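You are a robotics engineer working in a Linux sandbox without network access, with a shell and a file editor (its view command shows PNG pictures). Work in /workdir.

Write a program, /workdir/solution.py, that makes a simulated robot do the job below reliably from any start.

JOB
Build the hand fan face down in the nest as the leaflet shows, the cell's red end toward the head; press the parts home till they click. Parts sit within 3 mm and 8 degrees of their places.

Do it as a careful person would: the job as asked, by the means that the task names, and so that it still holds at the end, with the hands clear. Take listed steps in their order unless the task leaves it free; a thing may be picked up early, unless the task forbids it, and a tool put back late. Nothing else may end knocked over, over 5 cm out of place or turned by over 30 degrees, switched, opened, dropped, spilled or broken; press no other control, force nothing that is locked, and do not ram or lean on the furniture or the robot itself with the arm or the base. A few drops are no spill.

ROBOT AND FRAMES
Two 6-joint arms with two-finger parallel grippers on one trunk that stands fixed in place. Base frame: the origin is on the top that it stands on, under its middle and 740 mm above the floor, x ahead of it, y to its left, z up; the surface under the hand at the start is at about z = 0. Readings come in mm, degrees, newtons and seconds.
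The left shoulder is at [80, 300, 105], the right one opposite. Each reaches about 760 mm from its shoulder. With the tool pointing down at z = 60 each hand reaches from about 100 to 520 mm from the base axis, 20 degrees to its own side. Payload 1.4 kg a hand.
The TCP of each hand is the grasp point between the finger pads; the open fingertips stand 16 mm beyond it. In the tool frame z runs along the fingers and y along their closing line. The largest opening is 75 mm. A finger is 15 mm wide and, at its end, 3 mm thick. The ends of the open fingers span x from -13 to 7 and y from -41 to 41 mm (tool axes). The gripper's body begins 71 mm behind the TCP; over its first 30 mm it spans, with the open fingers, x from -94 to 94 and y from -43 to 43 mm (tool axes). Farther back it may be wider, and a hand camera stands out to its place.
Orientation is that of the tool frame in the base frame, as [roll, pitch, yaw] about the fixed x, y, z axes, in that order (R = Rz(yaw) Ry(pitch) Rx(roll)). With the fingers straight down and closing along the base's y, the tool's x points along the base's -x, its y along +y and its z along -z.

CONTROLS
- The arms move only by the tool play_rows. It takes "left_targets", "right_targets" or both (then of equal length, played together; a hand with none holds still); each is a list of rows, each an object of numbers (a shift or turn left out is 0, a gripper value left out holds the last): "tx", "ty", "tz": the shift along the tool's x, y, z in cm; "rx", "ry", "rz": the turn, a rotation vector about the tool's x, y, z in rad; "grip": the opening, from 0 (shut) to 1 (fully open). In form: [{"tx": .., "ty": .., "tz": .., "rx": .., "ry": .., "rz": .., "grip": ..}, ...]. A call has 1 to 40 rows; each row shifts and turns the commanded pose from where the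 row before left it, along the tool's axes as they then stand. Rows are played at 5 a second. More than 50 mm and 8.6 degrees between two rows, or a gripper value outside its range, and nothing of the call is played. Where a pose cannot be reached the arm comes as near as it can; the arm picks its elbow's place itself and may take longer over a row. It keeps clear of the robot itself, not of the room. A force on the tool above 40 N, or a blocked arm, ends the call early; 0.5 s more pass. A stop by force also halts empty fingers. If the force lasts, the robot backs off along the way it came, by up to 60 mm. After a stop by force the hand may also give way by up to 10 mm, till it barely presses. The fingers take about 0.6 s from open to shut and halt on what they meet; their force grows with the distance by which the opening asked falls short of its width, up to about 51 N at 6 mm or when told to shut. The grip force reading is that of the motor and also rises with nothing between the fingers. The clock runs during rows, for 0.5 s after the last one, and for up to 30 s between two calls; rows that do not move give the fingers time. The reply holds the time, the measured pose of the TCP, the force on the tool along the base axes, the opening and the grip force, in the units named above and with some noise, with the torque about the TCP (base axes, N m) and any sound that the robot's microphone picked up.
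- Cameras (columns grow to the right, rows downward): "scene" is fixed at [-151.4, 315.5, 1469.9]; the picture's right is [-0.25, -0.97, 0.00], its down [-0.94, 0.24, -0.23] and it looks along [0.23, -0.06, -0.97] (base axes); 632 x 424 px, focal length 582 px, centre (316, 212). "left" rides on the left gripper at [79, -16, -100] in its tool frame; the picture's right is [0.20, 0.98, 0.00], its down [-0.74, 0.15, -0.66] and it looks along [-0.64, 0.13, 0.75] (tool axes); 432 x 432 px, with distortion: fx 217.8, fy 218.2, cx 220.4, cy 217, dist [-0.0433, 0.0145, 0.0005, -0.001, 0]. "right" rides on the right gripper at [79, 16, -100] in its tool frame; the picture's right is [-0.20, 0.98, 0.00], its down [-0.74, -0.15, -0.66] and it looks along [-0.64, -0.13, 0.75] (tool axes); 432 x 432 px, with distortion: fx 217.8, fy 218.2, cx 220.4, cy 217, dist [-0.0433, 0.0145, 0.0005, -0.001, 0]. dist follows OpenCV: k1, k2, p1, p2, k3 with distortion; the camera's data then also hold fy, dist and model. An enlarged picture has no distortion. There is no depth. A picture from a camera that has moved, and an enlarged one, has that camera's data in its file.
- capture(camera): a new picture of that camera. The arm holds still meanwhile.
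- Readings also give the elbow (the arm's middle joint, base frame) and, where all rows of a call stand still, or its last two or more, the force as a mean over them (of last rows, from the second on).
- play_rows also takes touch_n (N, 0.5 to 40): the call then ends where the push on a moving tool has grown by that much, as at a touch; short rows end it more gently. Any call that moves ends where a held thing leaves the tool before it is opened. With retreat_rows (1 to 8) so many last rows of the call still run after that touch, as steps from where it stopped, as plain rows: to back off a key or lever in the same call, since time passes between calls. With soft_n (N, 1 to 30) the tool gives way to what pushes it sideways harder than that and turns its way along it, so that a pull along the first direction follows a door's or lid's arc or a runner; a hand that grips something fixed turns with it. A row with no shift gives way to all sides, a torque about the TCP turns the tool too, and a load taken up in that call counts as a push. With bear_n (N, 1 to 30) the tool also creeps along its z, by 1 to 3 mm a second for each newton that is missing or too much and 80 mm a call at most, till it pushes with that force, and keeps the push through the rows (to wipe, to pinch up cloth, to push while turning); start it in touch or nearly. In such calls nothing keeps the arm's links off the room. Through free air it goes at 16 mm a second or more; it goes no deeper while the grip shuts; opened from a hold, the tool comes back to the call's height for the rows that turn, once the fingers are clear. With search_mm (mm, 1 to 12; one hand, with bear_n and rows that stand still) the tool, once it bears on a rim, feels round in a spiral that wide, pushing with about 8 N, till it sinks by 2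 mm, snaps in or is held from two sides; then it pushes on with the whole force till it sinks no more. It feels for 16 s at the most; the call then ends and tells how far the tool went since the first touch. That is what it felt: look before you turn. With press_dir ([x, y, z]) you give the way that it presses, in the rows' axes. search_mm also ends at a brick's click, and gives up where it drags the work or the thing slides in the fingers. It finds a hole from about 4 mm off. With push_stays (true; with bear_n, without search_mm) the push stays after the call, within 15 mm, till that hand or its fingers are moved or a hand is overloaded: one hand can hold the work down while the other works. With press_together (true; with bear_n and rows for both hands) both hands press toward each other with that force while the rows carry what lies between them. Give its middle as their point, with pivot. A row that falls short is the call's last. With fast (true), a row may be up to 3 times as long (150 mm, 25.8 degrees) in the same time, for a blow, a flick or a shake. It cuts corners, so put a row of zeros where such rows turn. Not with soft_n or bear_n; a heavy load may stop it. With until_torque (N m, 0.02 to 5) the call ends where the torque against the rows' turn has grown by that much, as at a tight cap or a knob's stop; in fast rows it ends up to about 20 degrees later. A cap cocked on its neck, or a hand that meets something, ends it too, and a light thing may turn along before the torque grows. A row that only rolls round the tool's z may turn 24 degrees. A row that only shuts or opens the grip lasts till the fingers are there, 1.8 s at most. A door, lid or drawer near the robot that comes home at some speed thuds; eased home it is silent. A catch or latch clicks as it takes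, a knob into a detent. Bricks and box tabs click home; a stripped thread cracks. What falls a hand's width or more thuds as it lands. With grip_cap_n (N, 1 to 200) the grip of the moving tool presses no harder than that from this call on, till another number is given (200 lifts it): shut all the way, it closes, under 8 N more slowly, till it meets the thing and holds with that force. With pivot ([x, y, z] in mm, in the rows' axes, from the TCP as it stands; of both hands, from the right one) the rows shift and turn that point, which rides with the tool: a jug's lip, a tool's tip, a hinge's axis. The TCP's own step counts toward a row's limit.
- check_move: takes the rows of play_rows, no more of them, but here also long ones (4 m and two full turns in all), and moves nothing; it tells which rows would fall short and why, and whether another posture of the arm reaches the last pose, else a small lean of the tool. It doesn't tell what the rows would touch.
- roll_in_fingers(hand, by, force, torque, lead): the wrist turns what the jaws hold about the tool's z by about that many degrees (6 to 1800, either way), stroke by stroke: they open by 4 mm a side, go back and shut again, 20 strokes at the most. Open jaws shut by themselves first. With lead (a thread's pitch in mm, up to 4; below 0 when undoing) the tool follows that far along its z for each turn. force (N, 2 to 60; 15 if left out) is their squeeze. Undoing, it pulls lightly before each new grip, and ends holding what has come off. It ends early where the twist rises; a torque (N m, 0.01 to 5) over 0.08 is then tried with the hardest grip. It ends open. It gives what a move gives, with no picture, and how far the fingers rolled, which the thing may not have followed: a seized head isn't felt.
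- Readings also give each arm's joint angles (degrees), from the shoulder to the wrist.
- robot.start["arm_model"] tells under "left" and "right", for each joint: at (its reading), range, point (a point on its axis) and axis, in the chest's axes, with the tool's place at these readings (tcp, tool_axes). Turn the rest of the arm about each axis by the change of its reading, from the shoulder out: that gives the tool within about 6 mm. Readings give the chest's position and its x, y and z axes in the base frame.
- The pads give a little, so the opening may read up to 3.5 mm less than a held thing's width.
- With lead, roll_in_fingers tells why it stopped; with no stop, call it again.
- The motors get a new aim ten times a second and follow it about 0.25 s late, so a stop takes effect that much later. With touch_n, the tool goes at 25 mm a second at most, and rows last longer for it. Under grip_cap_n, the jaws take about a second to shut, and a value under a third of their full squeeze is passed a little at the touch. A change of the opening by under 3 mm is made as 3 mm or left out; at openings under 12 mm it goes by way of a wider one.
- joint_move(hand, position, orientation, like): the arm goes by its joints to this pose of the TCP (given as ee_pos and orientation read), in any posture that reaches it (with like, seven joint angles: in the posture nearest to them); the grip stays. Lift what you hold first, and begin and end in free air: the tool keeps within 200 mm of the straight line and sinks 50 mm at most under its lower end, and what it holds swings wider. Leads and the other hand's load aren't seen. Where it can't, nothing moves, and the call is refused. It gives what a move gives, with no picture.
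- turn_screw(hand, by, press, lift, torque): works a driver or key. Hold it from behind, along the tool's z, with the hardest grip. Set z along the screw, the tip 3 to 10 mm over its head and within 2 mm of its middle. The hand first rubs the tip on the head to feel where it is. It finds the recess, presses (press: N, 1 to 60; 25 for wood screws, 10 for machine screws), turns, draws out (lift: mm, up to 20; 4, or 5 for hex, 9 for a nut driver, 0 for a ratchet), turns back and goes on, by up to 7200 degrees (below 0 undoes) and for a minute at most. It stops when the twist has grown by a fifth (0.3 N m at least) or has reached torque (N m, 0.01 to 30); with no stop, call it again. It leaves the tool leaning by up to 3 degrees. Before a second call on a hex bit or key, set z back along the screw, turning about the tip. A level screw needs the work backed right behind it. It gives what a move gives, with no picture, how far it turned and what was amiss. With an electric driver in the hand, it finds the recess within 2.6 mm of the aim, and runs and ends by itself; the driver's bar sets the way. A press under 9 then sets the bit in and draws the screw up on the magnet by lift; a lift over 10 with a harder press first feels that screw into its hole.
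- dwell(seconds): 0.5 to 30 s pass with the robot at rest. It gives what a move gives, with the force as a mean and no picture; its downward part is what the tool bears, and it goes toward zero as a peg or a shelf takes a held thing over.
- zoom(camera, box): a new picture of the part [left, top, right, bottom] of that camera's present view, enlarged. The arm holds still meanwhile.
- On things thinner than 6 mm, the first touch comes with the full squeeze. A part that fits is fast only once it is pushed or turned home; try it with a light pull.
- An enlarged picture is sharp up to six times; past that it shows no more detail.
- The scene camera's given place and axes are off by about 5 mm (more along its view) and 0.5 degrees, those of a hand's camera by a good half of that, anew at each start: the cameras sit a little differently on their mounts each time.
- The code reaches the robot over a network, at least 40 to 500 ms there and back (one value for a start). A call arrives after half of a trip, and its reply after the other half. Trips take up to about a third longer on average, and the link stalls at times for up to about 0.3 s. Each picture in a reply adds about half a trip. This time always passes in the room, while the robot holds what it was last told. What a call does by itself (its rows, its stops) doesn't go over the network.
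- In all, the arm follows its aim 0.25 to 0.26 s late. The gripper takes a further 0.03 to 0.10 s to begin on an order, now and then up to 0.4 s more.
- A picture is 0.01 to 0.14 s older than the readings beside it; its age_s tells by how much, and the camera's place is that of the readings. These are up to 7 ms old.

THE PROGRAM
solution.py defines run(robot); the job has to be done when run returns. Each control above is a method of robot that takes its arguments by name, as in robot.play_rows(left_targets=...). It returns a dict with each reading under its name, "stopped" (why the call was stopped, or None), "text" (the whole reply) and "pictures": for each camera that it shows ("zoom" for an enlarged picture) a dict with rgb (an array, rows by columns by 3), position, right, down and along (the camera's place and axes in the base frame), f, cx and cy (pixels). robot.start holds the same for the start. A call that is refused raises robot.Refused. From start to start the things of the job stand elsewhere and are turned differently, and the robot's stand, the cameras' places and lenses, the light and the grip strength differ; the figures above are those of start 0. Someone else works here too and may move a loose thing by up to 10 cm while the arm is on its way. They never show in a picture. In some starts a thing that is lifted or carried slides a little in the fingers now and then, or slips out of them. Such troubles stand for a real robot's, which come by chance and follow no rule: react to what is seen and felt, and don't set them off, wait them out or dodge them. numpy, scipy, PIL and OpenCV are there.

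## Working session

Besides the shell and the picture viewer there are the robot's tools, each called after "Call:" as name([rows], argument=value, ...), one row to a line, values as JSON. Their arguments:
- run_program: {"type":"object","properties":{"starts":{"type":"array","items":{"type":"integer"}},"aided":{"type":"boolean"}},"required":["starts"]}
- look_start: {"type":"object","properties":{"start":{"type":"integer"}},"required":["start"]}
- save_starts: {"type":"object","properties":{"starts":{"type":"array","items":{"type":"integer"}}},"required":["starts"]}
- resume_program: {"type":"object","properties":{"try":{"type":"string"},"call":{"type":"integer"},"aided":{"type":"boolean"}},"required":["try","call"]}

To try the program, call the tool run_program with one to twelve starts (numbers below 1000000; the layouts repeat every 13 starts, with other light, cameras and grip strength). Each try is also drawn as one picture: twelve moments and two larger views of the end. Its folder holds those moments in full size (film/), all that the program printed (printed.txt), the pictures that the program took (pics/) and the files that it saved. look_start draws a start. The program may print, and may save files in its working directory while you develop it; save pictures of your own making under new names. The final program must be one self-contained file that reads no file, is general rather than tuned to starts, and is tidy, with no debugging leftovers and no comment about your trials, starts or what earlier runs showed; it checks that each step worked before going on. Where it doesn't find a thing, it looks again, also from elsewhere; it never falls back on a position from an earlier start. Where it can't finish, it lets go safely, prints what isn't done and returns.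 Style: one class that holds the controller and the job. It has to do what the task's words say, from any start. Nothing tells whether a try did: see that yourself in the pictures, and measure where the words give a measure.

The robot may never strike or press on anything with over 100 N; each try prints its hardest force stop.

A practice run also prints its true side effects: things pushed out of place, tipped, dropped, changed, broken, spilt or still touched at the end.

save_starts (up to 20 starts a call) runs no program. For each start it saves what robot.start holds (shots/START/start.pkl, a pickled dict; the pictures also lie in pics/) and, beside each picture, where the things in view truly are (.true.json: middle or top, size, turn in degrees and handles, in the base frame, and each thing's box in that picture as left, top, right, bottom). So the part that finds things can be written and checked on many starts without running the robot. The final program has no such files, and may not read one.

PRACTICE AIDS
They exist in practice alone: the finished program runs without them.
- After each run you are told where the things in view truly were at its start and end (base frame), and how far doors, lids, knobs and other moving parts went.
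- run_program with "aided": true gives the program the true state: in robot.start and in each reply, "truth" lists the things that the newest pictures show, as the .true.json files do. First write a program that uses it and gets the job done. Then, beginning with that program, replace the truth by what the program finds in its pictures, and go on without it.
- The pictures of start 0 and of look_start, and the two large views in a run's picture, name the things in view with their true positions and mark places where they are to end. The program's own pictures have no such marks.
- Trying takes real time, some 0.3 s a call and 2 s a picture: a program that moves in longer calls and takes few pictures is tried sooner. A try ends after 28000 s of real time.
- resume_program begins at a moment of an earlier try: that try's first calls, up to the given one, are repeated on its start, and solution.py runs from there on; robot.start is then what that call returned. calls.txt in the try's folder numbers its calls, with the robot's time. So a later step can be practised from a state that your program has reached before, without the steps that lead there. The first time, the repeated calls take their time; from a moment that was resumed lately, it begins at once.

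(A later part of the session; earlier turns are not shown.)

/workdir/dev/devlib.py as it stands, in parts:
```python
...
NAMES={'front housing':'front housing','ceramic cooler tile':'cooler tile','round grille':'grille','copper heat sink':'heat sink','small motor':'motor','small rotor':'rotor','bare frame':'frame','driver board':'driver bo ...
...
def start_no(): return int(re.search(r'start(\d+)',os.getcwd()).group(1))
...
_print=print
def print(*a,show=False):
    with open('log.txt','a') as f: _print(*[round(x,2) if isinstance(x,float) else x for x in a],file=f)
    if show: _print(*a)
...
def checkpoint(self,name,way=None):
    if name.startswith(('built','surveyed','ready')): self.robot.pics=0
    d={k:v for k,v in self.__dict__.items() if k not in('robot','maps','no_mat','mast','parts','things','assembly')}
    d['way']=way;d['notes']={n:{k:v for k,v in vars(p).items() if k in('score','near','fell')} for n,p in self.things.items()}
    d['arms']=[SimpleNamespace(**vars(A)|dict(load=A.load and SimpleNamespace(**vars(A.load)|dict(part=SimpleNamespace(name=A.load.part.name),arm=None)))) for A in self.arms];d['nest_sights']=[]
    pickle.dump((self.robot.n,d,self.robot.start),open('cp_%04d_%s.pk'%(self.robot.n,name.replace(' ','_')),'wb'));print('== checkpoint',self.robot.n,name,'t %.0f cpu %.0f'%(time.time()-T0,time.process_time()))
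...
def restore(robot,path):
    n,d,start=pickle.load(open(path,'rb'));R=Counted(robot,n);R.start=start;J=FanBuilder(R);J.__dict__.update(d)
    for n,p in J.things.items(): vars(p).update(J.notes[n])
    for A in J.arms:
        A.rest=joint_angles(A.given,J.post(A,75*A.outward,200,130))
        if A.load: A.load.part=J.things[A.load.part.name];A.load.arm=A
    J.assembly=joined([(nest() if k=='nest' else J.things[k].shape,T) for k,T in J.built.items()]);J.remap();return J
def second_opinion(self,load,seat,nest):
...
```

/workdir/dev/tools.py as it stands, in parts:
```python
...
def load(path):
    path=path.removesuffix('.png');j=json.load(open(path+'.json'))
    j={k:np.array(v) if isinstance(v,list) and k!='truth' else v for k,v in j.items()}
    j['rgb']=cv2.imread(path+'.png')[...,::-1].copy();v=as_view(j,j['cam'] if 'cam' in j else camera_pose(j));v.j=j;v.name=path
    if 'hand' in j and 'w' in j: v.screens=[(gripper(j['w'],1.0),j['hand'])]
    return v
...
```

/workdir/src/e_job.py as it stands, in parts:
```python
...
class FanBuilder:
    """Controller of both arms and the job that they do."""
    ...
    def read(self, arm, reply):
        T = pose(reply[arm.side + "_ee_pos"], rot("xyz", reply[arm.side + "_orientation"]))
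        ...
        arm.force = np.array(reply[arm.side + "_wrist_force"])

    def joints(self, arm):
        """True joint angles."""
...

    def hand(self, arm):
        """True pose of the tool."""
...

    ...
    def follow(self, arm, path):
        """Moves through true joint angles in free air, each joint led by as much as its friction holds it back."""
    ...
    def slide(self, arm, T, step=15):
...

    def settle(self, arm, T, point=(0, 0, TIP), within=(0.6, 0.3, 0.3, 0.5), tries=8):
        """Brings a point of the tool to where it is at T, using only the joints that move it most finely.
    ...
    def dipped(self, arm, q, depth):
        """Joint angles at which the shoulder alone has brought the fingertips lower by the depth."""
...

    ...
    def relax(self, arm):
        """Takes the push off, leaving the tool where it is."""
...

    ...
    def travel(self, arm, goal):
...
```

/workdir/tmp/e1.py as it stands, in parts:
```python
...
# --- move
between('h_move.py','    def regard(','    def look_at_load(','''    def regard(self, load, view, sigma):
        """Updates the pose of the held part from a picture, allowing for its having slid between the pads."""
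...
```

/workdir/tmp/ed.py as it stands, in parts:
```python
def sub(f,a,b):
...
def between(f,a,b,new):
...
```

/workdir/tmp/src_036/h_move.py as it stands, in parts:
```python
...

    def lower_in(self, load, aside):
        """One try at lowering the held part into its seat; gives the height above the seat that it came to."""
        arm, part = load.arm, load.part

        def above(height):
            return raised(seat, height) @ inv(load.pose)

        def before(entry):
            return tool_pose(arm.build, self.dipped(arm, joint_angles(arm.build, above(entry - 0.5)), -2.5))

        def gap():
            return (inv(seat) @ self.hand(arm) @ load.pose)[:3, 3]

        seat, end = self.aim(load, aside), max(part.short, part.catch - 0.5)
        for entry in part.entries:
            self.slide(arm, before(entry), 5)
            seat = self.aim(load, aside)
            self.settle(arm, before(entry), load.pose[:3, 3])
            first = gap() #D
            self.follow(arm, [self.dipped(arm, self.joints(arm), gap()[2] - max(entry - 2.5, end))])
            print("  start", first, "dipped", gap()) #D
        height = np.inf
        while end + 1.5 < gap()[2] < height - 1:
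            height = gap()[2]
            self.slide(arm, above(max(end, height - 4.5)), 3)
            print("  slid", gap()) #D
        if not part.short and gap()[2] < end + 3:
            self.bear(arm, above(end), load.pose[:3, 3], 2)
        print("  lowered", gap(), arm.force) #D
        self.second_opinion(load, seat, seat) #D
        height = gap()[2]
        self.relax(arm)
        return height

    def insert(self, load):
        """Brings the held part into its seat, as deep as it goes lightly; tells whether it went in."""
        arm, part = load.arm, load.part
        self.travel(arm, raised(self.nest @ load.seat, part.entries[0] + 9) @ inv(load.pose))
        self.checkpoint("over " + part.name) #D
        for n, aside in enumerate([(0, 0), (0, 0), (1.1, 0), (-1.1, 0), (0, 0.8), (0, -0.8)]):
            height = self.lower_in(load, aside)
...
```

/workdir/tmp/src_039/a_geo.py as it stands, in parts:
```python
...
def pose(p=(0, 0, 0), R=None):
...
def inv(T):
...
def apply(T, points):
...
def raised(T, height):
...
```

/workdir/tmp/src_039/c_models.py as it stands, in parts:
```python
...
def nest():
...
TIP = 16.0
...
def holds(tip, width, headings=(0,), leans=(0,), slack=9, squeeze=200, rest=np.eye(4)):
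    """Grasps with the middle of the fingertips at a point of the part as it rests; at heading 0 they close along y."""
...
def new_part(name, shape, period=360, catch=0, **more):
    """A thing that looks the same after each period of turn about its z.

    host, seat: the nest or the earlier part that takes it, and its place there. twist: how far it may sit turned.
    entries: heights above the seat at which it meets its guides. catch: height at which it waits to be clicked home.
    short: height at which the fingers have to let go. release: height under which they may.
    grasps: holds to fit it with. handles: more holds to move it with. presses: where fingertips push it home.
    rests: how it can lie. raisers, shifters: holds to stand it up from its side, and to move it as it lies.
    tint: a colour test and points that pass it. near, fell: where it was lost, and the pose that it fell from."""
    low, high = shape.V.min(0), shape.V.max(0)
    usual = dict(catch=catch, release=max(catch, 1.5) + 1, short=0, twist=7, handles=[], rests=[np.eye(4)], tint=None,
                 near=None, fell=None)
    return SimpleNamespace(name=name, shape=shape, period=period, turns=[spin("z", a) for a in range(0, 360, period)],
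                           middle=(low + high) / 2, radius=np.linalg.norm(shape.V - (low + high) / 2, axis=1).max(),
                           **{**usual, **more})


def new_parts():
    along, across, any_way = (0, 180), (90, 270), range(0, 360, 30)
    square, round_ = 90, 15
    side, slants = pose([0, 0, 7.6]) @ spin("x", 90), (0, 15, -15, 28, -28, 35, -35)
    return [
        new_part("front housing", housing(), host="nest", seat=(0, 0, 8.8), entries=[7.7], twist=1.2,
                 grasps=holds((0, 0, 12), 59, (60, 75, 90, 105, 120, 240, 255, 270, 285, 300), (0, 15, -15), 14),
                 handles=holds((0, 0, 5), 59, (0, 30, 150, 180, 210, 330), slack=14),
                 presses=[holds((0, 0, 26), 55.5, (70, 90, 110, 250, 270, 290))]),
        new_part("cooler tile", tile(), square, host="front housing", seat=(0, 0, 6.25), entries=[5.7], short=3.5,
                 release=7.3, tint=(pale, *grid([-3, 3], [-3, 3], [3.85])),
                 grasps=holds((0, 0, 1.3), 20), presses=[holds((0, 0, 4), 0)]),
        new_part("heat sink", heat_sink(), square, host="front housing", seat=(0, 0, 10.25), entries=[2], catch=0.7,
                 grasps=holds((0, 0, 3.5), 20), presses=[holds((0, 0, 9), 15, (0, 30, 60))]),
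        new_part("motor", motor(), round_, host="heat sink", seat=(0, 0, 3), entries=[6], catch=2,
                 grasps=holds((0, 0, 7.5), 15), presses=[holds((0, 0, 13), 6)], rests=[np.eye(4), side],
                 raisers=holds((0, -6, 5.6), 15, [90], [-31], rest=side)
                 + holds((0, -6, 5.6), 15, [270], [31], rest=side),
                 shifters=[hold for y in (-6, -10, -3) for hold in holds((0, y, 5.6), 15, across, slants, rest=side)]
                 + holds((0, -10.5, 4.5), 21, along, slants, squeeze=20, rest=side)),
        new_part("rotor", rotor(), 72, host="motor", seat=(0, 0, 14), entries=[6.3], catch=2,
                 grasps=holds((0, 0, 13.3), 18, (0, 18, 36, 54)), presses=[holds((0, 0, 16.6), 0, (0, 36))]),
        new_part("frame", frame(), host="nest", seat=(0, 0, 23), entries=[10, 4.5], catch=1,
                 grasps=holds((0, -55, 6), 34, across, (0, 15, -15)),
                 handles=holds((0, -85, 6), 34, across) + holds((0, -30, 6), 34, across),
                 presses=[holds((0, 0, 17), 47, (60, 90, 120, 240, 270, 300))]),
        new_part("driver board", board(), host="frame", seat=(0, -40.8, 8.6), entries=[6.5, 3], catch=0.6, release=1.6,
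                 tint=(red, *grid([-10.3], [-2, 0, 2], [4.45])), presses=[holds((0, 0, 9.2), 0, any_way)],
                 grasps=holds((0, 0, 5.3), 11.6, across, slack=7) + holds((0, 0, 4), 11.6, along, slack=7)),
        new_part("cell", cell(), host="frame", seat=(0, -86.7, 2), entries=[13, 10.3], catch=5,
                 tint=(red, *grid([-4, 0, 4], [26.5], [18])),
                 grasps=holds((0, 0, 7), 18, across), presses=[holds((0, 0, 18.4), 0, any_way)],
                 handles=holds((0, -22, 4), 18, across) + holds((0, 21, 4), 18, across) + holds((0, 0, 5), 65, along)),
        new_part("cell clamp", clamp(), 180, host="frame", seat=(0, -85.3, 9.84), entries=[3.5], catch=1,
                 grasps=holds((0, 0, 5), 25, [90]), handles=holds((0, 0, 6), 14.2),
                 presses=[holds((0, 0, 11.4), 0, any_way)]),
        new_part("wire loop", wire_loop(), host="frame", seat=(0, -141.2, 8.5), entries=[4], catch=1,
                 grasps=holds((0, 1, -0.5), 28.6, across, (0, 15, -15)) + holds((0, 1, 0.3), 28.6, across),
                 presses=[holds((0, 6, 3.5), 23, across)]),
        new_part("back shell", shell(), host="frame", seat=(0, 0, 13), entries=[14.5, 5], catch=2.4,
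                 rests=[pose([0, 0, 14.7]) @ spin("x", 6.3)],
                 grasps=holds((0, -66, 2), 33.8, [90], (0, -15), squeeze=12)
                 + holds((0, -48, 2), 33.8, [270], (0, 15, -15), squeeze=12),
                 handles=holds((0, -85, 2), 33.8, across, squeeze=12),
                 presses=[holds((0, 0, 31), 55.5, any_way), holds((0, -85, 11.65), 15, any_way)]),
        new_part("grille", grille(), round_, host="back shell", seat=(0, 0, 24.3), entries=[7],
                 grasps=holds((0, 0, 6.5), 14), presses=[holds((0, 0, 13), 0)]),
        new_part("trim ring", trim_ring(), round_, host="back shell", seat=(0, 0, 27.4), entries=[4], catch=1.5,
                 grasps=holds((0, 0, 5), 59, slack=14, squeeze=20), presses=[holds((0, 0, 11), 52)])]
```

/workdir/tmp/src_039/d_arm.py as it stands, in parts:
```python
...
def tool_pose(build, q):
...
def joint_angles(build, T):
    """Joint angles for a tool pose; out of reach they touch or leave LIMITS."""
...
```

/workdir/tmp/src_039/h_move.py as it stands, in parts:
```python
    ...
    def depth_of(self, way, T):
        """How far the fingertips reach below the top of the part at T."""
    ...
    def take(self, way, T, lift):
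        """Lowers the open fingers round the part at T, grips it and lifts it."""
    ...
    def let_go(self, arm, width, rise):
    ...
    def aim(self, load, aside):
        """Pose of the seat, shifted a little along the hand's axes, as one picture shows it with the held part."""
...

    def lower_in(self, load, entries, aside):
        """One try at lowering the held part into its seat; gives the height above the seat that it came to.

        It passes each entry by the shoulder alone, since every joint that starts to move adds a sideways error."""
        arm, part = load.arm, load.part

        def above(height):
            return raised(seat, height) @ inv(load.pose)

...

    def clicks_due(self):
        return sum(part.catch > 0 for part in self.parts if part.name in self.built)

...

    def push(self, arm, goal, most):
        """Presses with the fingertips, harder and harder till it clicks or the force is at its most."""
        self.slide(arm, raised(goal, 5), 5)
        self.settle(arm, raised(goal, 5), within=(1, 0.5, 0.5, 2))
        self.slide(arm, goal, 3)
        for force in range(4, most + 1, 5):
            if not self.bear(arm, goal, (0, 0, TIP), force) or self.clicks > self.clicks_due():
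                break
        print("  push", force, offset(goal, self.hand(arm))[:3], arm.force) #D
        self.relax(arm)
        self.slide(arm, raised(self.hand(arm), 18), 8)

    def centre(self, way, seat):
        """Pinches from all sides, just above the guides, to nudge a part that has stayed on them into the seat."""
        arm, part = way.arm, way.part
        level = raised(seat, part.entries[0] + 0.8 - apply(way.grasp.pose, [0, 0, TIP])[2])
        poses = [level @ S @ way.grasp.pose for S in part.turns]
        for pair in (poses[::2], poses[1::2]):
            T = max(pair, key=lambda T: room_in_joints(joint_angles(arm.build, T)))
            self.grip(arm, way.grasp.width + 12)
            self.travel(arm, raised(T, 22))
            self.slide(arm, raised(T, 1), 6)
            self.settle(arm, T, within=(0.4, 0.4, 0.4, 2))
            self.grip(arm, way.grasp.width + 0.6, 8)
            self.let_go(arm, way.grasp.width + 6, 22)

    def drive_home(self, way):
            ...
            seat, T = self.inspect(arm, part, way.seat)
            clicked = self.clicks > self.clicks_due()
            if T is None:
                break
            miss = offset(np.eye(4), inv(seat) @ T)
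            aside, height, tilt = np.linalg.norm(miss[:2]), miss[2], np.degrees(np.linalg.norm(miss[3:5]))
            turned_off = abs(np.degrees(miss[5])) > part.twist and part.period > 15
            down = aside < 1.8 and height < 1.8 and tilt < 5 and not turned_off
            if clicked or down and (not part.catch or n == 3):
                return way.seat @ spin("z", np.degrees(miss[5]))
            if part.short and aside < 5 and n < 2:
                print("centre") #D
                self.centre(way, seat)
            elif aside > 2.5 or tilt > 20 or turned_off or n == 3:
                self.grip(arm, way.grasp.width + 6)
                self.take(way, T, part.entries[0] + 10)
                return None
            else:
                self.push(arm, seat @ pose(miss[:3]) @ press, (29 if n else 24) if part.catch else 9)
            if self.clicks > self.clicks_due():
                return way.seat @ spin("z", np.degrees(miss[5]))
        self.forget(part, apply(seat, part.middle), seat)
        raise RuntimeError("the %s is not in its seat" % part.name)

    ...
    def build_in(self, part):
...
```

```bash
cd /workdir && python3 tmp/dips.py 'runs/039_*' 'front housing' 'cooler tile' 'heat sink' motor rotor grille 'trim ring'
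```

```text
front housing
  25   0.4   0.3   1.6 ->   1.3  -0.1  -0.0 F 4.8 | vis z  0.2 | placed  -0.3   0.0  -0.1   0.1  -0.2   0.0
  26   0.1   0.1   1.3 ->  -0.2  -0.1   0.9 F 4.2 | vis z  0.8 | placed   0.0   0.3   1.3  -0.4  -0.1   0.2
  27  -0.2  -0.8   1.8 ->   0.4  -0.6   1.0 F 2.9 | vis z  0.5 | placed   0.3   0.1  -0.1   0.1   0.4  -0.3
  28  -0.3  -0.1   1.1 ->  -0.4  -0.2   1.1 F 3.2 | vis z  0.6 | placed  -0.8  -0.0   0.5   0.0  -0.1  -0.3
  29   0.0  -0.2   1.4 ->  -0.5  -0.2   1.4 F 1.4 | vis z  0.9 | placed  -0.5   0.2   0.6  -0.2  -0.0   0.2
  30   0.1   0.3   1.5 ->  -0.4   1.1   1.5 F 1.7 | vis z  1.3 | placed   0.6  -0.1  -0.6   0.3   0.2  -0.1
  31  -0.6  -0.3   1.9 ->  -0.6  -0.0   1.4 F 4.4 | vis z  0.6 | placed   0.1   0.2   0.5  -0.0  -0.1   0.2
  32  -0.0  -0.5   1.1 ->  -0.6  -0.2   0.9 F 3.3 | vis z  0.6 | placed   0.5  -0.1   0.0   0.1   0.1  -0.4
  33   0.2  -0.5   1.5 ->  -0.8  -0.0   0.9 F 2.3 | vis z  1.0 | placed   0.0   0.3   1.0  -0.4  -0.1  -0.2
  34  -0.5  -0.3   6.6 ->  -0.5  -0.3   6.6 F 5.9 | vis z  6.7 | placed -
  34   0.1   0.1   7.2 ->   0.1   0.1   7.2 F 6.5 | vis z  7.1 | placed -
  34   0.1   0.1   7.5 ->   0.1   0.1   7.5 F 4.4 | vis z  7.5 | placed -
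  34   0.2   0.1   7.6 ->   0.2   0.1   7.6 F 2.8 | vis z  8.3 | placed -
  34   0.6   0.4   8.4 ->   0.6   0.4   8.4 F 3.2 | vis z  8.6 | placed -
  34   0.2   0.6   7.2 ->   0.2   0.6   7.2 F 3.0 | vis z  7.7 | placed -
  34   0.1   0.1   6.5 ->   0.1   0.1   6.5 F 5.4 | vis z  7.0 | placed -
  34   0.1   0.4   6.8 ->   0.1   0.4   6.8 F 6.2 | vis z  7.5 | placed -
  34   0.5   0.7   7.7 ->   0.5   0.7   7.7 F 6.0 | vis z  7.8 | placed -
  34   0.3   0.8   8.0 ->   0.3   0.8   8.0 F 4.2 | vis z  8.6 | placed -
  34  -0.2  -0.5   6.3 ->  -0.2  -0.5   6.3 F 5.0 | vis z  6.8 | placed -
  34   0.2   0.7   7.1 ->   0.2   0.7   7.1 F 4.8 | vis z  7.4 | placed -
  34   0.5   0.1   6.3 ->   0.5   0.1   6.3 F 4.4 | vis z  6.8 | placed -
  34   0.5   0.8   6.5 ->   0.5   0.8   6.5 F 5.2 | vis z  7.1 | placed -
  34   0.4   0.7   7.0 ->   0.4   0.7   7.0 F 5.1 | vis z  7.3 | placed -
  34   0.2   0.5   7.6 ->   0.2   0.5   7.6 F 7.2 | vis z  8.0 | placed -
  34   0.3   0.5   8.0 ->   0.3   0.5   8.0 F 8.4 | vis z  8.5 | placed -
  34   1.8  -0.5   2.5 ->   1.8  -0.5   2.4 F 8.5 | vis z  2.4 | placed  -0.3   0.1  -0.1   0.1  -0.3   1.8
  35   0.1  -0.1   1.0 ->   0.2  -0.3   0.9 F 3.1 | vis z  0.8 | placed  -0.4  -0.1  -0.2   0.0  -0.3   0.0
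  36   0.1  -0.3   1.6 ->   0.3  -0.2   1.5 F 1.6 | vis z  1.2 | placed   0.6   0.2   0.9  -0.2   0.0   0.2
cooler tile
  25   0.1   0.3   4.9 ->   0.1   0.3   4.9 F 2.5 | vis z  4.9 | placed   0.0   0.1  -0.5  -0.1  -0.4   0.6
  26   1.1   0.2   5.5 ->   1.1   0.2   5.5 F 5.6 | vis z  5.3 | placed  -0.0   0.0  -0.8  -0.0  -0.4   0.1
  27  -0.1  -0.2   5.1 ->  -0.1  -0.2   5.1 F 1.9 | vis z  5.5 | placed   0.2   0.2  -0.4  -0.9  -0.8  -1.9
  28  -0.5  -0.8   5.1 ->  -0.5  -0.8   5.1 F 2.1 | vis z  4.8 | placed   0.2   0.3   0.1   2.0  -1.3   0.2
  29  -0.5  -0.2   4.7 ->  -0.5  -0.2   4.7 F 1.1 | vis z  5.2 | placed   0.1   0.0  -0.5  -0.0  -0.5  -0.9
  30  -0.7   0.4   5.1 ->  -0.7   0.4   5.1 F 0.7 | vis z  5.0 | placed  -0.0   0.1  -0.6   0.2  -0.7   0.2
  31  -0.3  -0.0   5.1 ->  -0.3  -0.0   5.1 F 0.6 | vis z  4.9 | placed   0.2  -0.1   0.1   1.8  -0.7  -0.0
  32   0.2  -0.2   4.6 ->   0.2  -0.2   4.6 F 1.8 | vis z  4.9 | placed   0.2   0.1   0.1   1.4  -0.7  -0.5
  33   0.0  -0.2   4.8 ->   0.0  -0.2   4.8 F 2.3 | vis z  4.8 | placed   0.2  -0.2  -0.2   1.0  -0.7  -0.2
  35   0.7  -0.5   5.9 ->   0.7  -0.5   5.9 F 2.5 | vis z  5.8 | placed   0.1   0.3   0.1   1.4  -0.7   0.3
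  36  -0.2  -0.2   5.2 ->  -0.2  -0.2   5.2 F 0.7 | vis z  5.2 | placed   0.2  -0.1  -0.1   0.5  -0.1   1.1
heat sink
  25  -0.2  -0.6   1.6 ->  -0.1  -0.7   1.1 F 3.4 | vis z  1.2 | placed   0.5   0.9   2.0   0.3  -0.3   0.3
  26   0.2   0.1   1.6 ->   0.0  -0.0   0.8 F 6.1 | vis z  1.2 | placed   0.2  -0.3   2.2   0.2   0.0  -1.4
  27   0.1   0.3   1.4 ->   0.1   0.2   1.1 F 5.0 | vis z  1.6 | placed   0.2  -1.1   2.1  -0.2  -0.1  -0.6
  28  -0.1   0.5   1.6 ->  -0.3   0.3   1.0 F 3.5 | vis z  1.2 | placed  -0.1   0.3   1.0   0.2  -0.0   0.8
  29  -1.5  -0.0   0.6 ->  -1.3   0.2   0.4 F 1.4 | vis z  0.4 | placed   0.0  -0.1   0.7  -0.2  -0.4  -0.8
  30  -0.0   0.3   1.2 ->   0.1   0.3   1.1 F 1.7 | vis z  1.2 | placed   0.1   0.2   1.3  -0.1  -0.2  -0.2
  31   0.2   0.2   1.4 ->  -0.1   0.2   1.1 F 3.4 | vis z  1.1 | placed  -0.0   0.4   1.4   0.0  -0.4   0.4
  32  -0.1  -0.5   1.3 ->  -0.0  -0.1   1.1 F 2.6 | vis z  1.0 | placed  -0.0  -0.0   0.7   0.3  -0.3  -0.0
  33   0.0   0.8   1.4 ->  -0.2   0.5   1.1 F 1.8 | vis z  1.3 | placed  -0.4  -1.4   2.2   0.0  -0.0   0.0
  35   0.3   0.3   1.6 ->   0.4   0.4   1.2 F 3.8 | vis z  1.2 | placed  -0.0   0.3   1.5  -0.1  -0.4   0.9
  36   0.3   0.5   1.5 ->   0.4   0.8   1.3 F 2.6 | vis z  1.4 | placed  -0.0   0.3   1.4  -0.1  -0.4   0.3
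motor
  26  -0.0   0.7   2.1 ->  -0.9   0.6   1.5 F 1.3 | vis z  1.4 | placed  -0.1   0.3   0.8   0.1   0.3  -0.5
  27   0.4   0.0   3.1 ->  -0.9   0.2   1.3 F 1.4 | vis z  1.5 | placed  -0.0  -0.3   1.4   0.0  -0.6  -0.1
  28  -0.9   0.3   2.3 ->  -1.1   0.2   2.0 F 2.1 | vis z  1.9 | placed  -0.2   0.2   0.3  -0.7   0.7   0.1
  29  -0.2  -0.2   2.7 ->  -1.4   0.4   0.7 F 1.2 | vis z  1.5 | placed  -0.1  -0.2   0.9   0.0  -0.1   0.3
  30  -0.9  -0.1   1.2 ->  -0.2  -0.1   1.0 F 0.8 | vis z  1.3 | placed   0.0  -0.1   1.1  -0.1   0.6  -0.1
  31   0.0  -0.3   2.4 ->  -0.6  -0.4   0.9 F 2.2 | vis z  0.9 | placed  -3.5   0.6   8.3   1.8  -2.0  -0.6
  32  -0.1   0.3   3.1 ->  -0.7   0.5   0.1 F 3.3 | vis z  0.3 | placed  -0.1  -0.0   0.1  -0.1   1.0  -0.2
  33  -1.6   1.1   1.0 ->  -1.2   0.1   0.5 F 0.0 | vis z  0.4 | placed   0.0  -0.2   0.3   0.2   1.1   0.5
  35  -0.1   0.3   2.3 ->  -0.5   0.2   1.0 F 2.4 | vis z  1.2 | placed  -0.1   0.2   0.5   0.2   0.9  -0.1
  36  -0.0   0.3   1.8 ->  -0.6   0.2   0.3 F 1.3 | vis z  0.4 | placed  -0.1   0.3   0.8   0.1   1.1  -0.2
rotor
  26   0.1  -0.6   2.2 ->  -0.1  -0.8   1.4 F-0.1 | vis z  1.9 | placed  -0.5  -0.1   0.7  -0.2  -0.4  -0.7
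  27  -0.1   0.1   2.0 ->  -0.5   0.1   0.9 F 2.4 | vis z  1.2 | placed  -0.0  -0.2   0.9  -0.1  -0.2  -0.0
  28   0.2  -0.3   3.0 ->  -0.1  -0.4   0.8 F 1.0 | vis z  1.1 | placed  -0.3  -0.0   0.7  -0.4  -0.1  -0.1
  29  -0.8  -0.0   1.6 ->  -0.7  -0.4   0.5 F 1.0 | vis z  1.2 | placed  -0.2   0.1   0.9  -0.1  -0.3   0.2
  30  -0.5  -0.6   2.1 ->  -0.6  -1.0   2.1 F 2.5 | vis z  1.9 | placed   0.1  -0.3   0.5   0.3  -0.1   0.3
  31  -0.3  -0.1   2.2 ->  -0.4  -0.8   1.7 F 1.7 | vis z  1.5 | placed  -0.1  -0.1   0.7  -0.1   0.1   2.1
  32   0.1  -0.2   1.8 ->   0.4  -0.1   1.5 F 2.2 | vis z  1.6 | placed  -0.1  -0.2   0.6  -0.0   0.2  -0.7
  33  -0.8   0.6   3.4 ->  -0.9  -0.2   1.0 F 2.2 | vis z  1.4 | placed  -0.3   0.1   0.9  -0.2   0.1  -0.4
  35  -0.7  -0.5   1.4 ->  -0.8  -0.9   1.4 F 1.3 | vis z  1.5 | placed  -0.1  -0.2   0.7  -0.1   0.2   0.1
  36  -0.5  -0.2   2.3 ->  -0.6  -0.2   2.0 F 5.8 | vis z  1.8 | placed  -0.1   0.0   1.0  -0.2   0.2  -0.5
grille
  29   0.1  -0.0   1.4 ->  -0.7   0.0  -0.9 F 1.7 | vis z -0.5 | placed   0.0   0.2  -0.8  -0.2  -0.1   0.1
  30  -0.1  -0.1   1.5 ->   0.4  -0.2  -0.0 F 1.1 | vis z -0.6 | placed   0.3  -0.2  -0.1   0.1   0.6  -0.2
  31  -0.2  -0.3   0.6 ->  -0.1  -0.5   0.2 F 0.8 | vis z -0.3 | placed   0.2  -0.1  -0.2   0.1   0.2   0.1
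  32  -0.4  -0.1   1.9 ->  -0.7   0.0  -0.1 F 2.1 | vis z -0.4 | placed  -0.3  -0.3   1.3   0.1  -3.6   0.1
  35   1.2  -0.3   6.0 ->   1.2  -0.3   6.0 F 4.8 | vis z  6.7 | placed -
  35   0.1  -0.0   0.7 ->   0.3   0.1   0.4 F 0.5 | vis z  0.6 | placed   0.3   0.2  -0.2   0.1   0.2  -0.0
  36  -0.8   0.1  -0.6 ->  -0.3   0.1  -0.7 F 0.0 | vis z -1.0 | placed   0.3   0.5  -0.8  -0.7   0.1   0.0
trim ring
  29  -0.4  -0.5   1.9 ->  -0.5   0.2   0.9 F 2.5 | vis z  0.7 | placed  -0.2   0.1   1.5  -0.2  -0.1  -0.2
  30  -0.2   0.0   1.9 ->  -0.8  -0.0   1.6 F 1.1 | vis z  1.5 | placed   0.5  -0.2   2.5   0.1   0.4   0.0
  31  -0.2  -0.3   2.0 ->  -0.1  -0.4   1.8 F 2.0 | vis z  1.5 | placed  -0.2  -0.2   1.7   0.1  -0.3   0.2
  32   0.1  -0.2   2.7 ->   0.1   0.2   2.5 F 4.8 | vis z  2.4 | placed   0.1  -0.4   3.3   0.3  -0.4   0.2
  35   0.0   0.6   1.2 ->  -0.2   0.5   1.2 F 2.8 | vis z  1.3 | placed  -0.2   0.1   1.5  -0.1  -0.2  -0.0
  36  -0.5  -0.5   2.0 ->   0.5  -0.4   1.9 F 1.7 | vis z  1.7 | placed  -0.0  -0.1   1.5   0.2   0.2   0.0
```

```bash
cd /workdir && python3 - <<'E'
import sys,re;sys.path.insert(0,'tmp')
from ed import *
f='/workdir/src/c_models.py';s=open(f).read()
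for a,b in [('entries=[7.7]','entries={7.7: 0}'),('entries=[5.7], short=3.5','entries={5.7: 0}, short=4.2'),('entries=[2]','entries={2: 0}'),('entries=[6]','entries={6: 0}'),('entries=[6.3]','entries={6.3: 0}'),
 ('entries=[10, 4.5]','entries={10: 0, 4.5: 0}'),('entries=[6.5, 3], catch=0.6, release=1.6','entries={6.5: 0, 3: -0.8}, catch=1.1,\n                 release=2.2'),
 ('entries=[13, 10.3]','entries={13: 0.6, 10.3: -0.5}'),('entries=[3.5], catch=1,','entries={3: 0.9}, catch=1,'),
 ('entries=[4], catch=1,\n                 grasps=holds((0, 1, -0.5), 28.6, across, (0, 15, -15)) + holds((0, 1, 0.3), 28.6, across),','entries={4: 0}, catch=2.2, slant=0.4,\n                 grasps=holds((0, -1, -0.5), 28.6, across, (0, 15, -15)) + holds((0, -1, 0.3), 28.6, across),'),
 ('entries=[14.5, 5]','entries={14.5: 0, 5: 0}'),('entries=[7]','entries={7: 0}'),('entries=[4], catch=1.5','entries={4: 0}, catch=1.5'),
 ("short=0, twist=7,","short=0, slant=0, twist=7,"),
 ("""    entries: heights above the seat at which it meets its guides. catch: height at which it waits to be clicked home.
""","""    entries: heights above the seat at which it meets its guides, each with the shift toward the head that clears it.
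    catch: height at which it waits to be clicked home. slant: share of that push which goes toward the head, so that
    a push beyond the saddle does not tip the work.
""")]:
    assert s.count(a)==1,a;s=s.replace(a,b)
open(f,'w').write(s)
between('h_move.py','    def lower_in(','    def clicks_due','''    def lower_in(self, load, aside):
        """One try at lowering the held part into its seat; gives the height above the seat that it came to.

        It passes each entry by the shoulder alone, since every joint that starts to move adds a sideways error."""
        arm, part = load.arm, load.part

        def above(height):
            return pose(self.nest[:3, :3] @ [0, shift, height]) @ seat @ inv(load.pose)

        def before(entry):
            return tool_pose(arm.build, self.dipped(arm, joint_angles(arm.build, above(entry - 0.5)), -2.5))

        def gap():
            return (inv(seat) @ self.hand(arm) @ load.pose)[2, 3]
        where = lambda: (inv(pose(seat[:3, 3], self.nest[:3, :3])) @ self.hand(arm) @ load.pose)[:3, 3] #D

        seat, end = self.aim(load, aside), max(part.short, part.catch - 0.5)
        for entry, shift in part.entries.items():
            if gap() > entry + 6:
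                self.slide(arm, before(entry), 5)
                seat = self.aim(load, aside)
            self.settle(arm, before(entry), load.pose[:3, 3], tries=8 if entry == max(part.entries) else 5)
            first = where() #D
            self.follow(arm, [self.dipped(arm, self.joints(arm), gap() - max(entry - 2.5, end))])
            print("  start", first, "dipped", where()) #D
        height = np.inf
        while end + 1.2 < gap() < height - 0.6:
            height = gap()
            self.settle(arm, above(max(end, height - 3)), load.pose[:3, 3], tries=2)
            print("  slid", where()) #D
        print("  lowered", where(), arm.force) #D
        self.second_opinion(load, seat, seat) #D
        height = gap()
        self.relax(arm)
        return height

    def insert(self, load):
        """Brings the held part into its seat, as deep as it goes lightly; tells whether it went in."""
        arm, part = load.arm, load.part
        hover = max(part.entries) + 9
        self.travel(arm, raised(self.nest @ load.seat, hover) @ inv(load.pose))
        self.checkpoint("over " + part.name) #D
        for n, aside in enumerate([(0, 0), (0, 0), (1.1, 0), (-1.1, 0), (0, 0.8), (0, -0.8)]):
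            height = self.lower_in(load, aside)
            if height < part.release + 0.2 * n or self.clicks > self.clicks_due():
                self.let_go(arm, load.grasp.width + 6, self.depth_of(load, np.eye(4)) + 10)
                return True
            self.slide(arm, raised(self.hand(arm), hover - height), 5)
        return False

''')
sub('h_move.py','def push(self, arm, goal, most):','def push(self, arm, goal, most, slant):')
sub('h_move.py','''            if not self.bear(arm, goal, (0, 0, TIP), force) or self.clicks > self.clicks_due():''','''            borne = self.bear(arm, goal, (0, 0, TIP), self.nest[:3, :3] @ [0, slant, -1] * force)
            if not borne or self.clicks > self.clicks_due():''')
sub('h_move.py','level = raised(seat, part.entries[0] + 0.8','level = raised(seat, max(part.entries) + 0.8')
sub('h_move.py','if clicked or down and (not part.catch or n == 3):','if clicked or down and not part.catch:')
sub('h_move.py','elif aside > 2.5 or tilt > 20 or turned_off or n == 3:','elif aside > 2.5 or tilt > (4 if n else 8) or turned_off or n == 3:')
sub('h_move.py','self.take(way, T, part.entries[0] + 10)','self.take(way, T, max(part.entries) + 10)')
sub('h_move.py','(29 if n else 24) if part.catch else 9)','(29 if n else 24) if part.catch else 9, part.slant)')
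E
grep -n "entries" src/*.py | grep -v "^src/c_" ; ls runs/039_start26/cp_055* runs/039_start27/cp_*clamp* runs/039_start28/cp_*clamp*
cat > tmp/body.py <<'E'
def run(robot):
    n=start_no();J=restore(robot,sorted(glob.glob('/workdir/runs/039_start%d/cp_*built_cell_clamp.pk'%n))[0])
    def tell(tag):
        r=robot.capture(camera='scene');t={NAMES.get(x['name'],x['name']):x for x in r['truth']}
        arm=J.arms[0]
        _print(tag,'tip',apply(inv(J.nest)@J.hand(arm),[0,0,TIP]).round(1),'F',arm.force,[(n[-5:],t[n]['centre']) for n in ('front housing','frame','wire loop') if n in t],'clicks',J.clicks-J.clicks_due())
    b=J.bear
    def bear(arm,T,p,f):
        r=b(arm,T,p,f);tell(round(-f[2]));return r
    J.bear=bear
    J.build_in(J.things['wire loop']);tell('end')
import glob
E
./mk tmp/body.py
```

```text
src/h_move.py:161:        for entry, shift in part.entries.items():
src/h_move.py:165:            self.settle(arm, before(entry), load.pose[:3, 3], tries=8 if entry == max(part.entries) else 5)
src/h_move.py:183:        hover = max(part.entries) + 9
src/h_move.py:242:        level = raised(seat, max(part.entries) + 0.8 - apply(way.grasp.pose, [0, 0, TIP])[2])
src/h_move.py:275:                self.take(way, T, max(part.entries) + 10)
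runs/039_start26/cp_0550_built_cell_clamp.pk
runs/039_start27/cp_0569_over_cell_clamp.pk
runs/039_start27/cp_0596_built_cell_clamp.pk
runs/039_start28/cp_0685_over_cell_clamp.pk
runs/039_start28/cp_0715_built_cell_clamp.pk
built
```

```bash
cd /workdir && sed -i 's/cp_\*built_cell_clamp.pk/cp_*over_wire_loop.pk/' tmp/body.py && ./mk tmp/body.py
```

```text
built
```

Call:
resume_program(try="039_start26", call=562, aided=true)

```text
start 26: the program crashed; ended at 723 s after 1 calls; force stops 0; side effects: hf loop is still touched; picture: runs/042_start26/film.png
truly, at the start (base frame, mm): front housing middle [170.0, 53.0, 13.0], turned 150.0 degrees; ceramic cooler tile middle [232.0, 416.0, 16.0], turned -123.0 degrees; round grille middle [347.0, -78.0, 6.0], turned -148.0 degrees; copper heat sink middle [240.0, 85.0, 5.0], turned -90.0 degrees; small motor middle [113.0, 460.0, 8.0], turned 155.0 degrees; small rotor middle [300.0, 564.0, 8.0], turned 158.0 degrees; bare frame middle [156.0, 598.0, 9.0], turned 15.0 degrees; driver board middle [204.0, 374.0, 19.0], turned -123.0 degrees; banded cell middle [186.0, -61.0, 9.0], turned -150.0 degrees; cell clamp middle [383.0, 266.0, 6.0], turned -99.0 degrees; open back shell middle [348.0, 109.0, 17.0], turned 19.0 degrees; trim ring middle [9.0, 130.0, 5.0], turned -63.0 degrees; hand fan leaflet middle [548.0, 235.0, 133.0], turned -87.0 degrees; carton of trim rings middle [549.0, -295.0, 55.0], turned -88.0 degrees; parts pallet middle [204.0, 374.0, 8.0], turned -123.0 degrees; carton of rotors middle [543.0, -105.0, 85.0], turned -89.0 degrees
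truly, at the end (base frame, mm): round grille middle [347.0, -78.0, 6.0], turned -148.0 degrees; bare frame middle [231.0, 225.0, 32.0], turned -90.0 degrees; banded cell middle [196.0, 225.0, 34.0], turned -91.0 degrees; cell clamp middle [197.0, 225.0, 39.0], turned 91.0 degrees; wire loop middle [143.0, 226.0, 47.0], turned -90.0 degrees; open back shell middle [348.0, 109.0, 17.0], turned 19.0 degrees; trim ring middle [9.0, 130.0, 5.0], turned -63.0 degrees; parts pallet middle [204.0, 374.0, 8.0], turned -123.0 degrees; hand fan leaflet middle [548.0, 235.0, 133.0], turned -87.0 degrees; carton of drums middle [543.0, -525.0, 55.0], turned -92.0 degrees
Traceback (most recent call last):
  File "solution.py", line 2043, in run
    J.build_in(J.things['wire loop']);tell('end')
    ~~~~~~~~~~^^^^^^^^^^^^^^^^^^^^^^^
  File "solution.py", line 1929, in build_in
    self.advance(part)
    ~~~~~~~~~~~~^^^^^^
  File "solution.py", line 1912, in advance
    if way.arm.load and way.seat is not None and not self.insert(way):
                                                     ~~~~~~~~~~~^^^^^
  File "solution.py", line 1803, in insert
    self.checkpoint("over " + part.name) #D
    ~~~~~~~~~~~~~~~^^^^^^^^^^^^^^^^^^^^^
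  File "solution.py", line 2006, in checkpoint
    pickle.dump((self.robot.n,d,self.robot.start),open('cp_%04d_%s.pk'%(self.robot.n,name.replace(' ','_')),'wb'));print('== checkpoint',self.robot.n,name,'t %.0f cpu %.0f'%(time.time()-T0,time.process_time()))
    ~~~~~~~~~~~^^^^^^^^^^^^^^^^^^^^^^^^^^^^^^^^^^^^^^^^^^^^^^^^^^^^^^^^^^^^^^^^^^^^^^^^^^^^^^^^^^^^^^^^^^^^^^^^^^^
AttributeError: Can't get local object 'run.<locals>.bear'
```

```bash
cd /workdir && grep -v settle runs/042_start26/log.txt | cut -c1-200
```

```text
grep: runs/042_start26/log.txt: No such file or directory
```

```bash
cd /workdir && python3 - <<'E'
s=open('tmp/body.py').read()
s=s.replace("b=J.bear\n    def bear(arm,T,p,f):\n        r=b(arm,T,p,f)","b=FanBuilder.bear\n    def bear(self,arm,T,p,f):\n        r=b(self,arm,T,p,f)").replace("J.bear=bear","FanBuilder.bear=bear")
open('tmp/body.py','w').write(s)
E
cp tmp/body.py tmp/loopbody.py; ./mk tmp/body.py
```

```text
built
```

Call:
resume_program(try="039_start26", call=562, aided=true)

```text
start 26: the program ran to its end; ended at 1115 s after 322 calls; force stops 0; side effects: none; picture: runs/043_start26/film.png
truly, at the start (base frame, mm): front housing middle [170.0, 53.0, 13.0], turned 150.0 degrees; ceramic cooler tile middle [232.0, 416.0, 16.0], turned -123.0 degrees; round grille middle [347.0, -78.0, 6.0], turned -148.0 degrees; copper heat sink middle [240.0, 85.0, 5.0], turned -90.0 degrees; small motor middle [113.0, 460.0, 8.0], turned 155.0 degrees; small rotor middle [300.0, 564.0, 8.0], turned 158.0 degrees; bare frame middle [156.0, 598.0, 9.0], turned 15.0 degrees; driver board middle [204.0, 374.0, 19.0], turned -123.0 degrees; banded cell middle [186.0, -61.0, 9.0], turned -150.0 degrees; cell clamp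 middle [383.0, 266.0, 6.0], turned -99.0 degrees; open back shell middle [348.0, 109.0, 17.0], turned 19.0 degrees; trim ring middle [9.0, 130.0, 5.0], turned -63.0 degrees; hand fan leaflet middle [548.0, 235.0, 133.0], turned -87.0 degrees; carton of trim rings middle [549.0, -295.0, 55.0], turned -88.0 degrees; parts pallet middle [204.0, 374.0, 8.0], turned -123.0 degrees; carton of rotors middle [543.0, -105.0, 85.0], turned -89.0 degrees
truly, at the end (base frame, mm): front housing middle [283.0, 226.0, 23.0], turned -90.0 degrees; round grille middle [347.0, -78.0, 6.0], turned -148.0 degrees; small rotor middle [283.0, 226.0, 47.0], turned 73.0 degrees; bare frame middle [232.0, 226.0, 32.0], turned -90.0 degrees; driver board middle [242.0, 226.0, 37.0], turned -89.0 degrees; banded cell middle [197.0, 225.0, 34.0], turned -91.0 degrees; cell clamp middle [198.0, 225.0, 39.0], turned 91.0 degrees; wire loop middle [150.0, 225.0, 25.0], turned -92.0 degrees; open back shell middle [348.0, 109.0, 17.0], turned 19.0 degrees; trim ring middle [9.0, 130.0, 5.0], turned -63.0 degrees; parts pallet middle [204.0, 374.0, 8.0], turned -123.0 degrees; carton of back shells middle [549.0, 555.0, 70.0], turned -91.0 degrees; carton of drums middle [543.0, -525.0, 55.0], turned -92.0 degrees
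4 tip [   0.7 -132.9   35.6] F [-0.6  1.   5.7] [('frame', [231.0, 225.0, 32.0]), (' loop', [142.0, 225.0, 34.0])] clicks 0
9 tip [   0.6 -131.5   35.2] F [-2.2  1.2 10.4] [('frame', [231.0, 225.0, 33.0]), (' loop', [143.0, 225.0, 34.0])] clicks 0
14 tip [   0.1 -130.7   34.9] F [-2.8  0.5 16.6] [('frame', [232.0, 225.0, 33.0]), (' loop', [144.0, 225.0, 34.0])] clicks 0
19 tip [   0.4 -129.7   34.7] F [-5.6 -0.4 20.3] [('frame', [232.0, 225.0, 33.0]), (' loop', [144.0, 225.0, 34.0])] clicks 0
24 tip [   0.1 -129.2   34.2] F [-9.4 -1.6 24.3] [('frame', [232.0, 225.0, 33.0]), (' loop', [144.0, 225.0, 34.0])] clicks 0
4 tip [   0.9 -131.1   35.8] F [-0.3  0.   4.1] [('frame', [232.0, 225.0, 32.0]), (' loop', [144.0, 225.0, 35.0])] clicks 0
9 tip [   0.6 -130.4   35.2] F [-4.1 -0.2 12.2] [('frame', [232.0, 225.0, 32.0]), (' loop', [144.0, 225.0, 34.0])] clicks 0
14 tip [   0.6 -130.    34.9] F [-5.2  2.3 16.4] [('frame', [232.0, 225.0, 32.0]), (' loop', [144.0, 225.0, 34.0])] clicks 0
19 tip [   0.4 -129.2   34.4] F [-7.1  0.  19.3] [('frame', [232.0, 225.0, 32.0]), (' loop', [144.0, 225.0, 34.0])] clicks 0
24 tip [  -0.2 -129.1   33.9] F [-8.6 -0.1 23.7] [('frame', [232.0, 225.0, 32.0]), (' loop', [144.0, 225.0, 34.0])] clicks 0
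29 tip [  -0.5 -128.7   33.5] F [-10.1   0.3  28.1] [('frame', [232.0, 225.0, 32.0]), (' loop', [144.0, 225.0, 34.0])] clicks 0
4 tip [   0.4 -131.4   36.6] F [-2.6  1.4  8.7] [('frame', [232.0, 225.0, 32.0]), (' loop', [144.0, 224.0, 35.0])] clicks 0
9 tip [   0.2 -130.8   36.5] F [-3.1  1.6 12.9] [('frame', [232.0, 225.0, 32.0]), (' loop', [145.0, 224.0, 35.0])] clicks 0
14 tip [  -0.2 -130.1   36.3] F [-5.3  1.4 16.8] [('frame', [232.0, 225.0, 32.0]), (' loop', [145.0, 224.0, 35.0])] clicks 0
19 tip [  -0.6 -129.6   35.6] F [-6.4  1.7 18.7] [('frame', [232.0, 225.0, 32.0]), (' loop', [145.0, 224.0, 35.0])] clicks 0
24 tip [  -1.  -128.9   35. ] F [-8.7  2.4 23.7] [('frame', [232.0, 225.0, 32.0]), (' loop', [145.0, 224.0, 35.0])] clicks 0
29 tip [  -1.  -128.6   34.4] F [-10.8   3.   29.2] [('frame', [232.0, 225.0, 31.0]), (' loop', [145.0, 224.0, 35.0])] clicks 0
```

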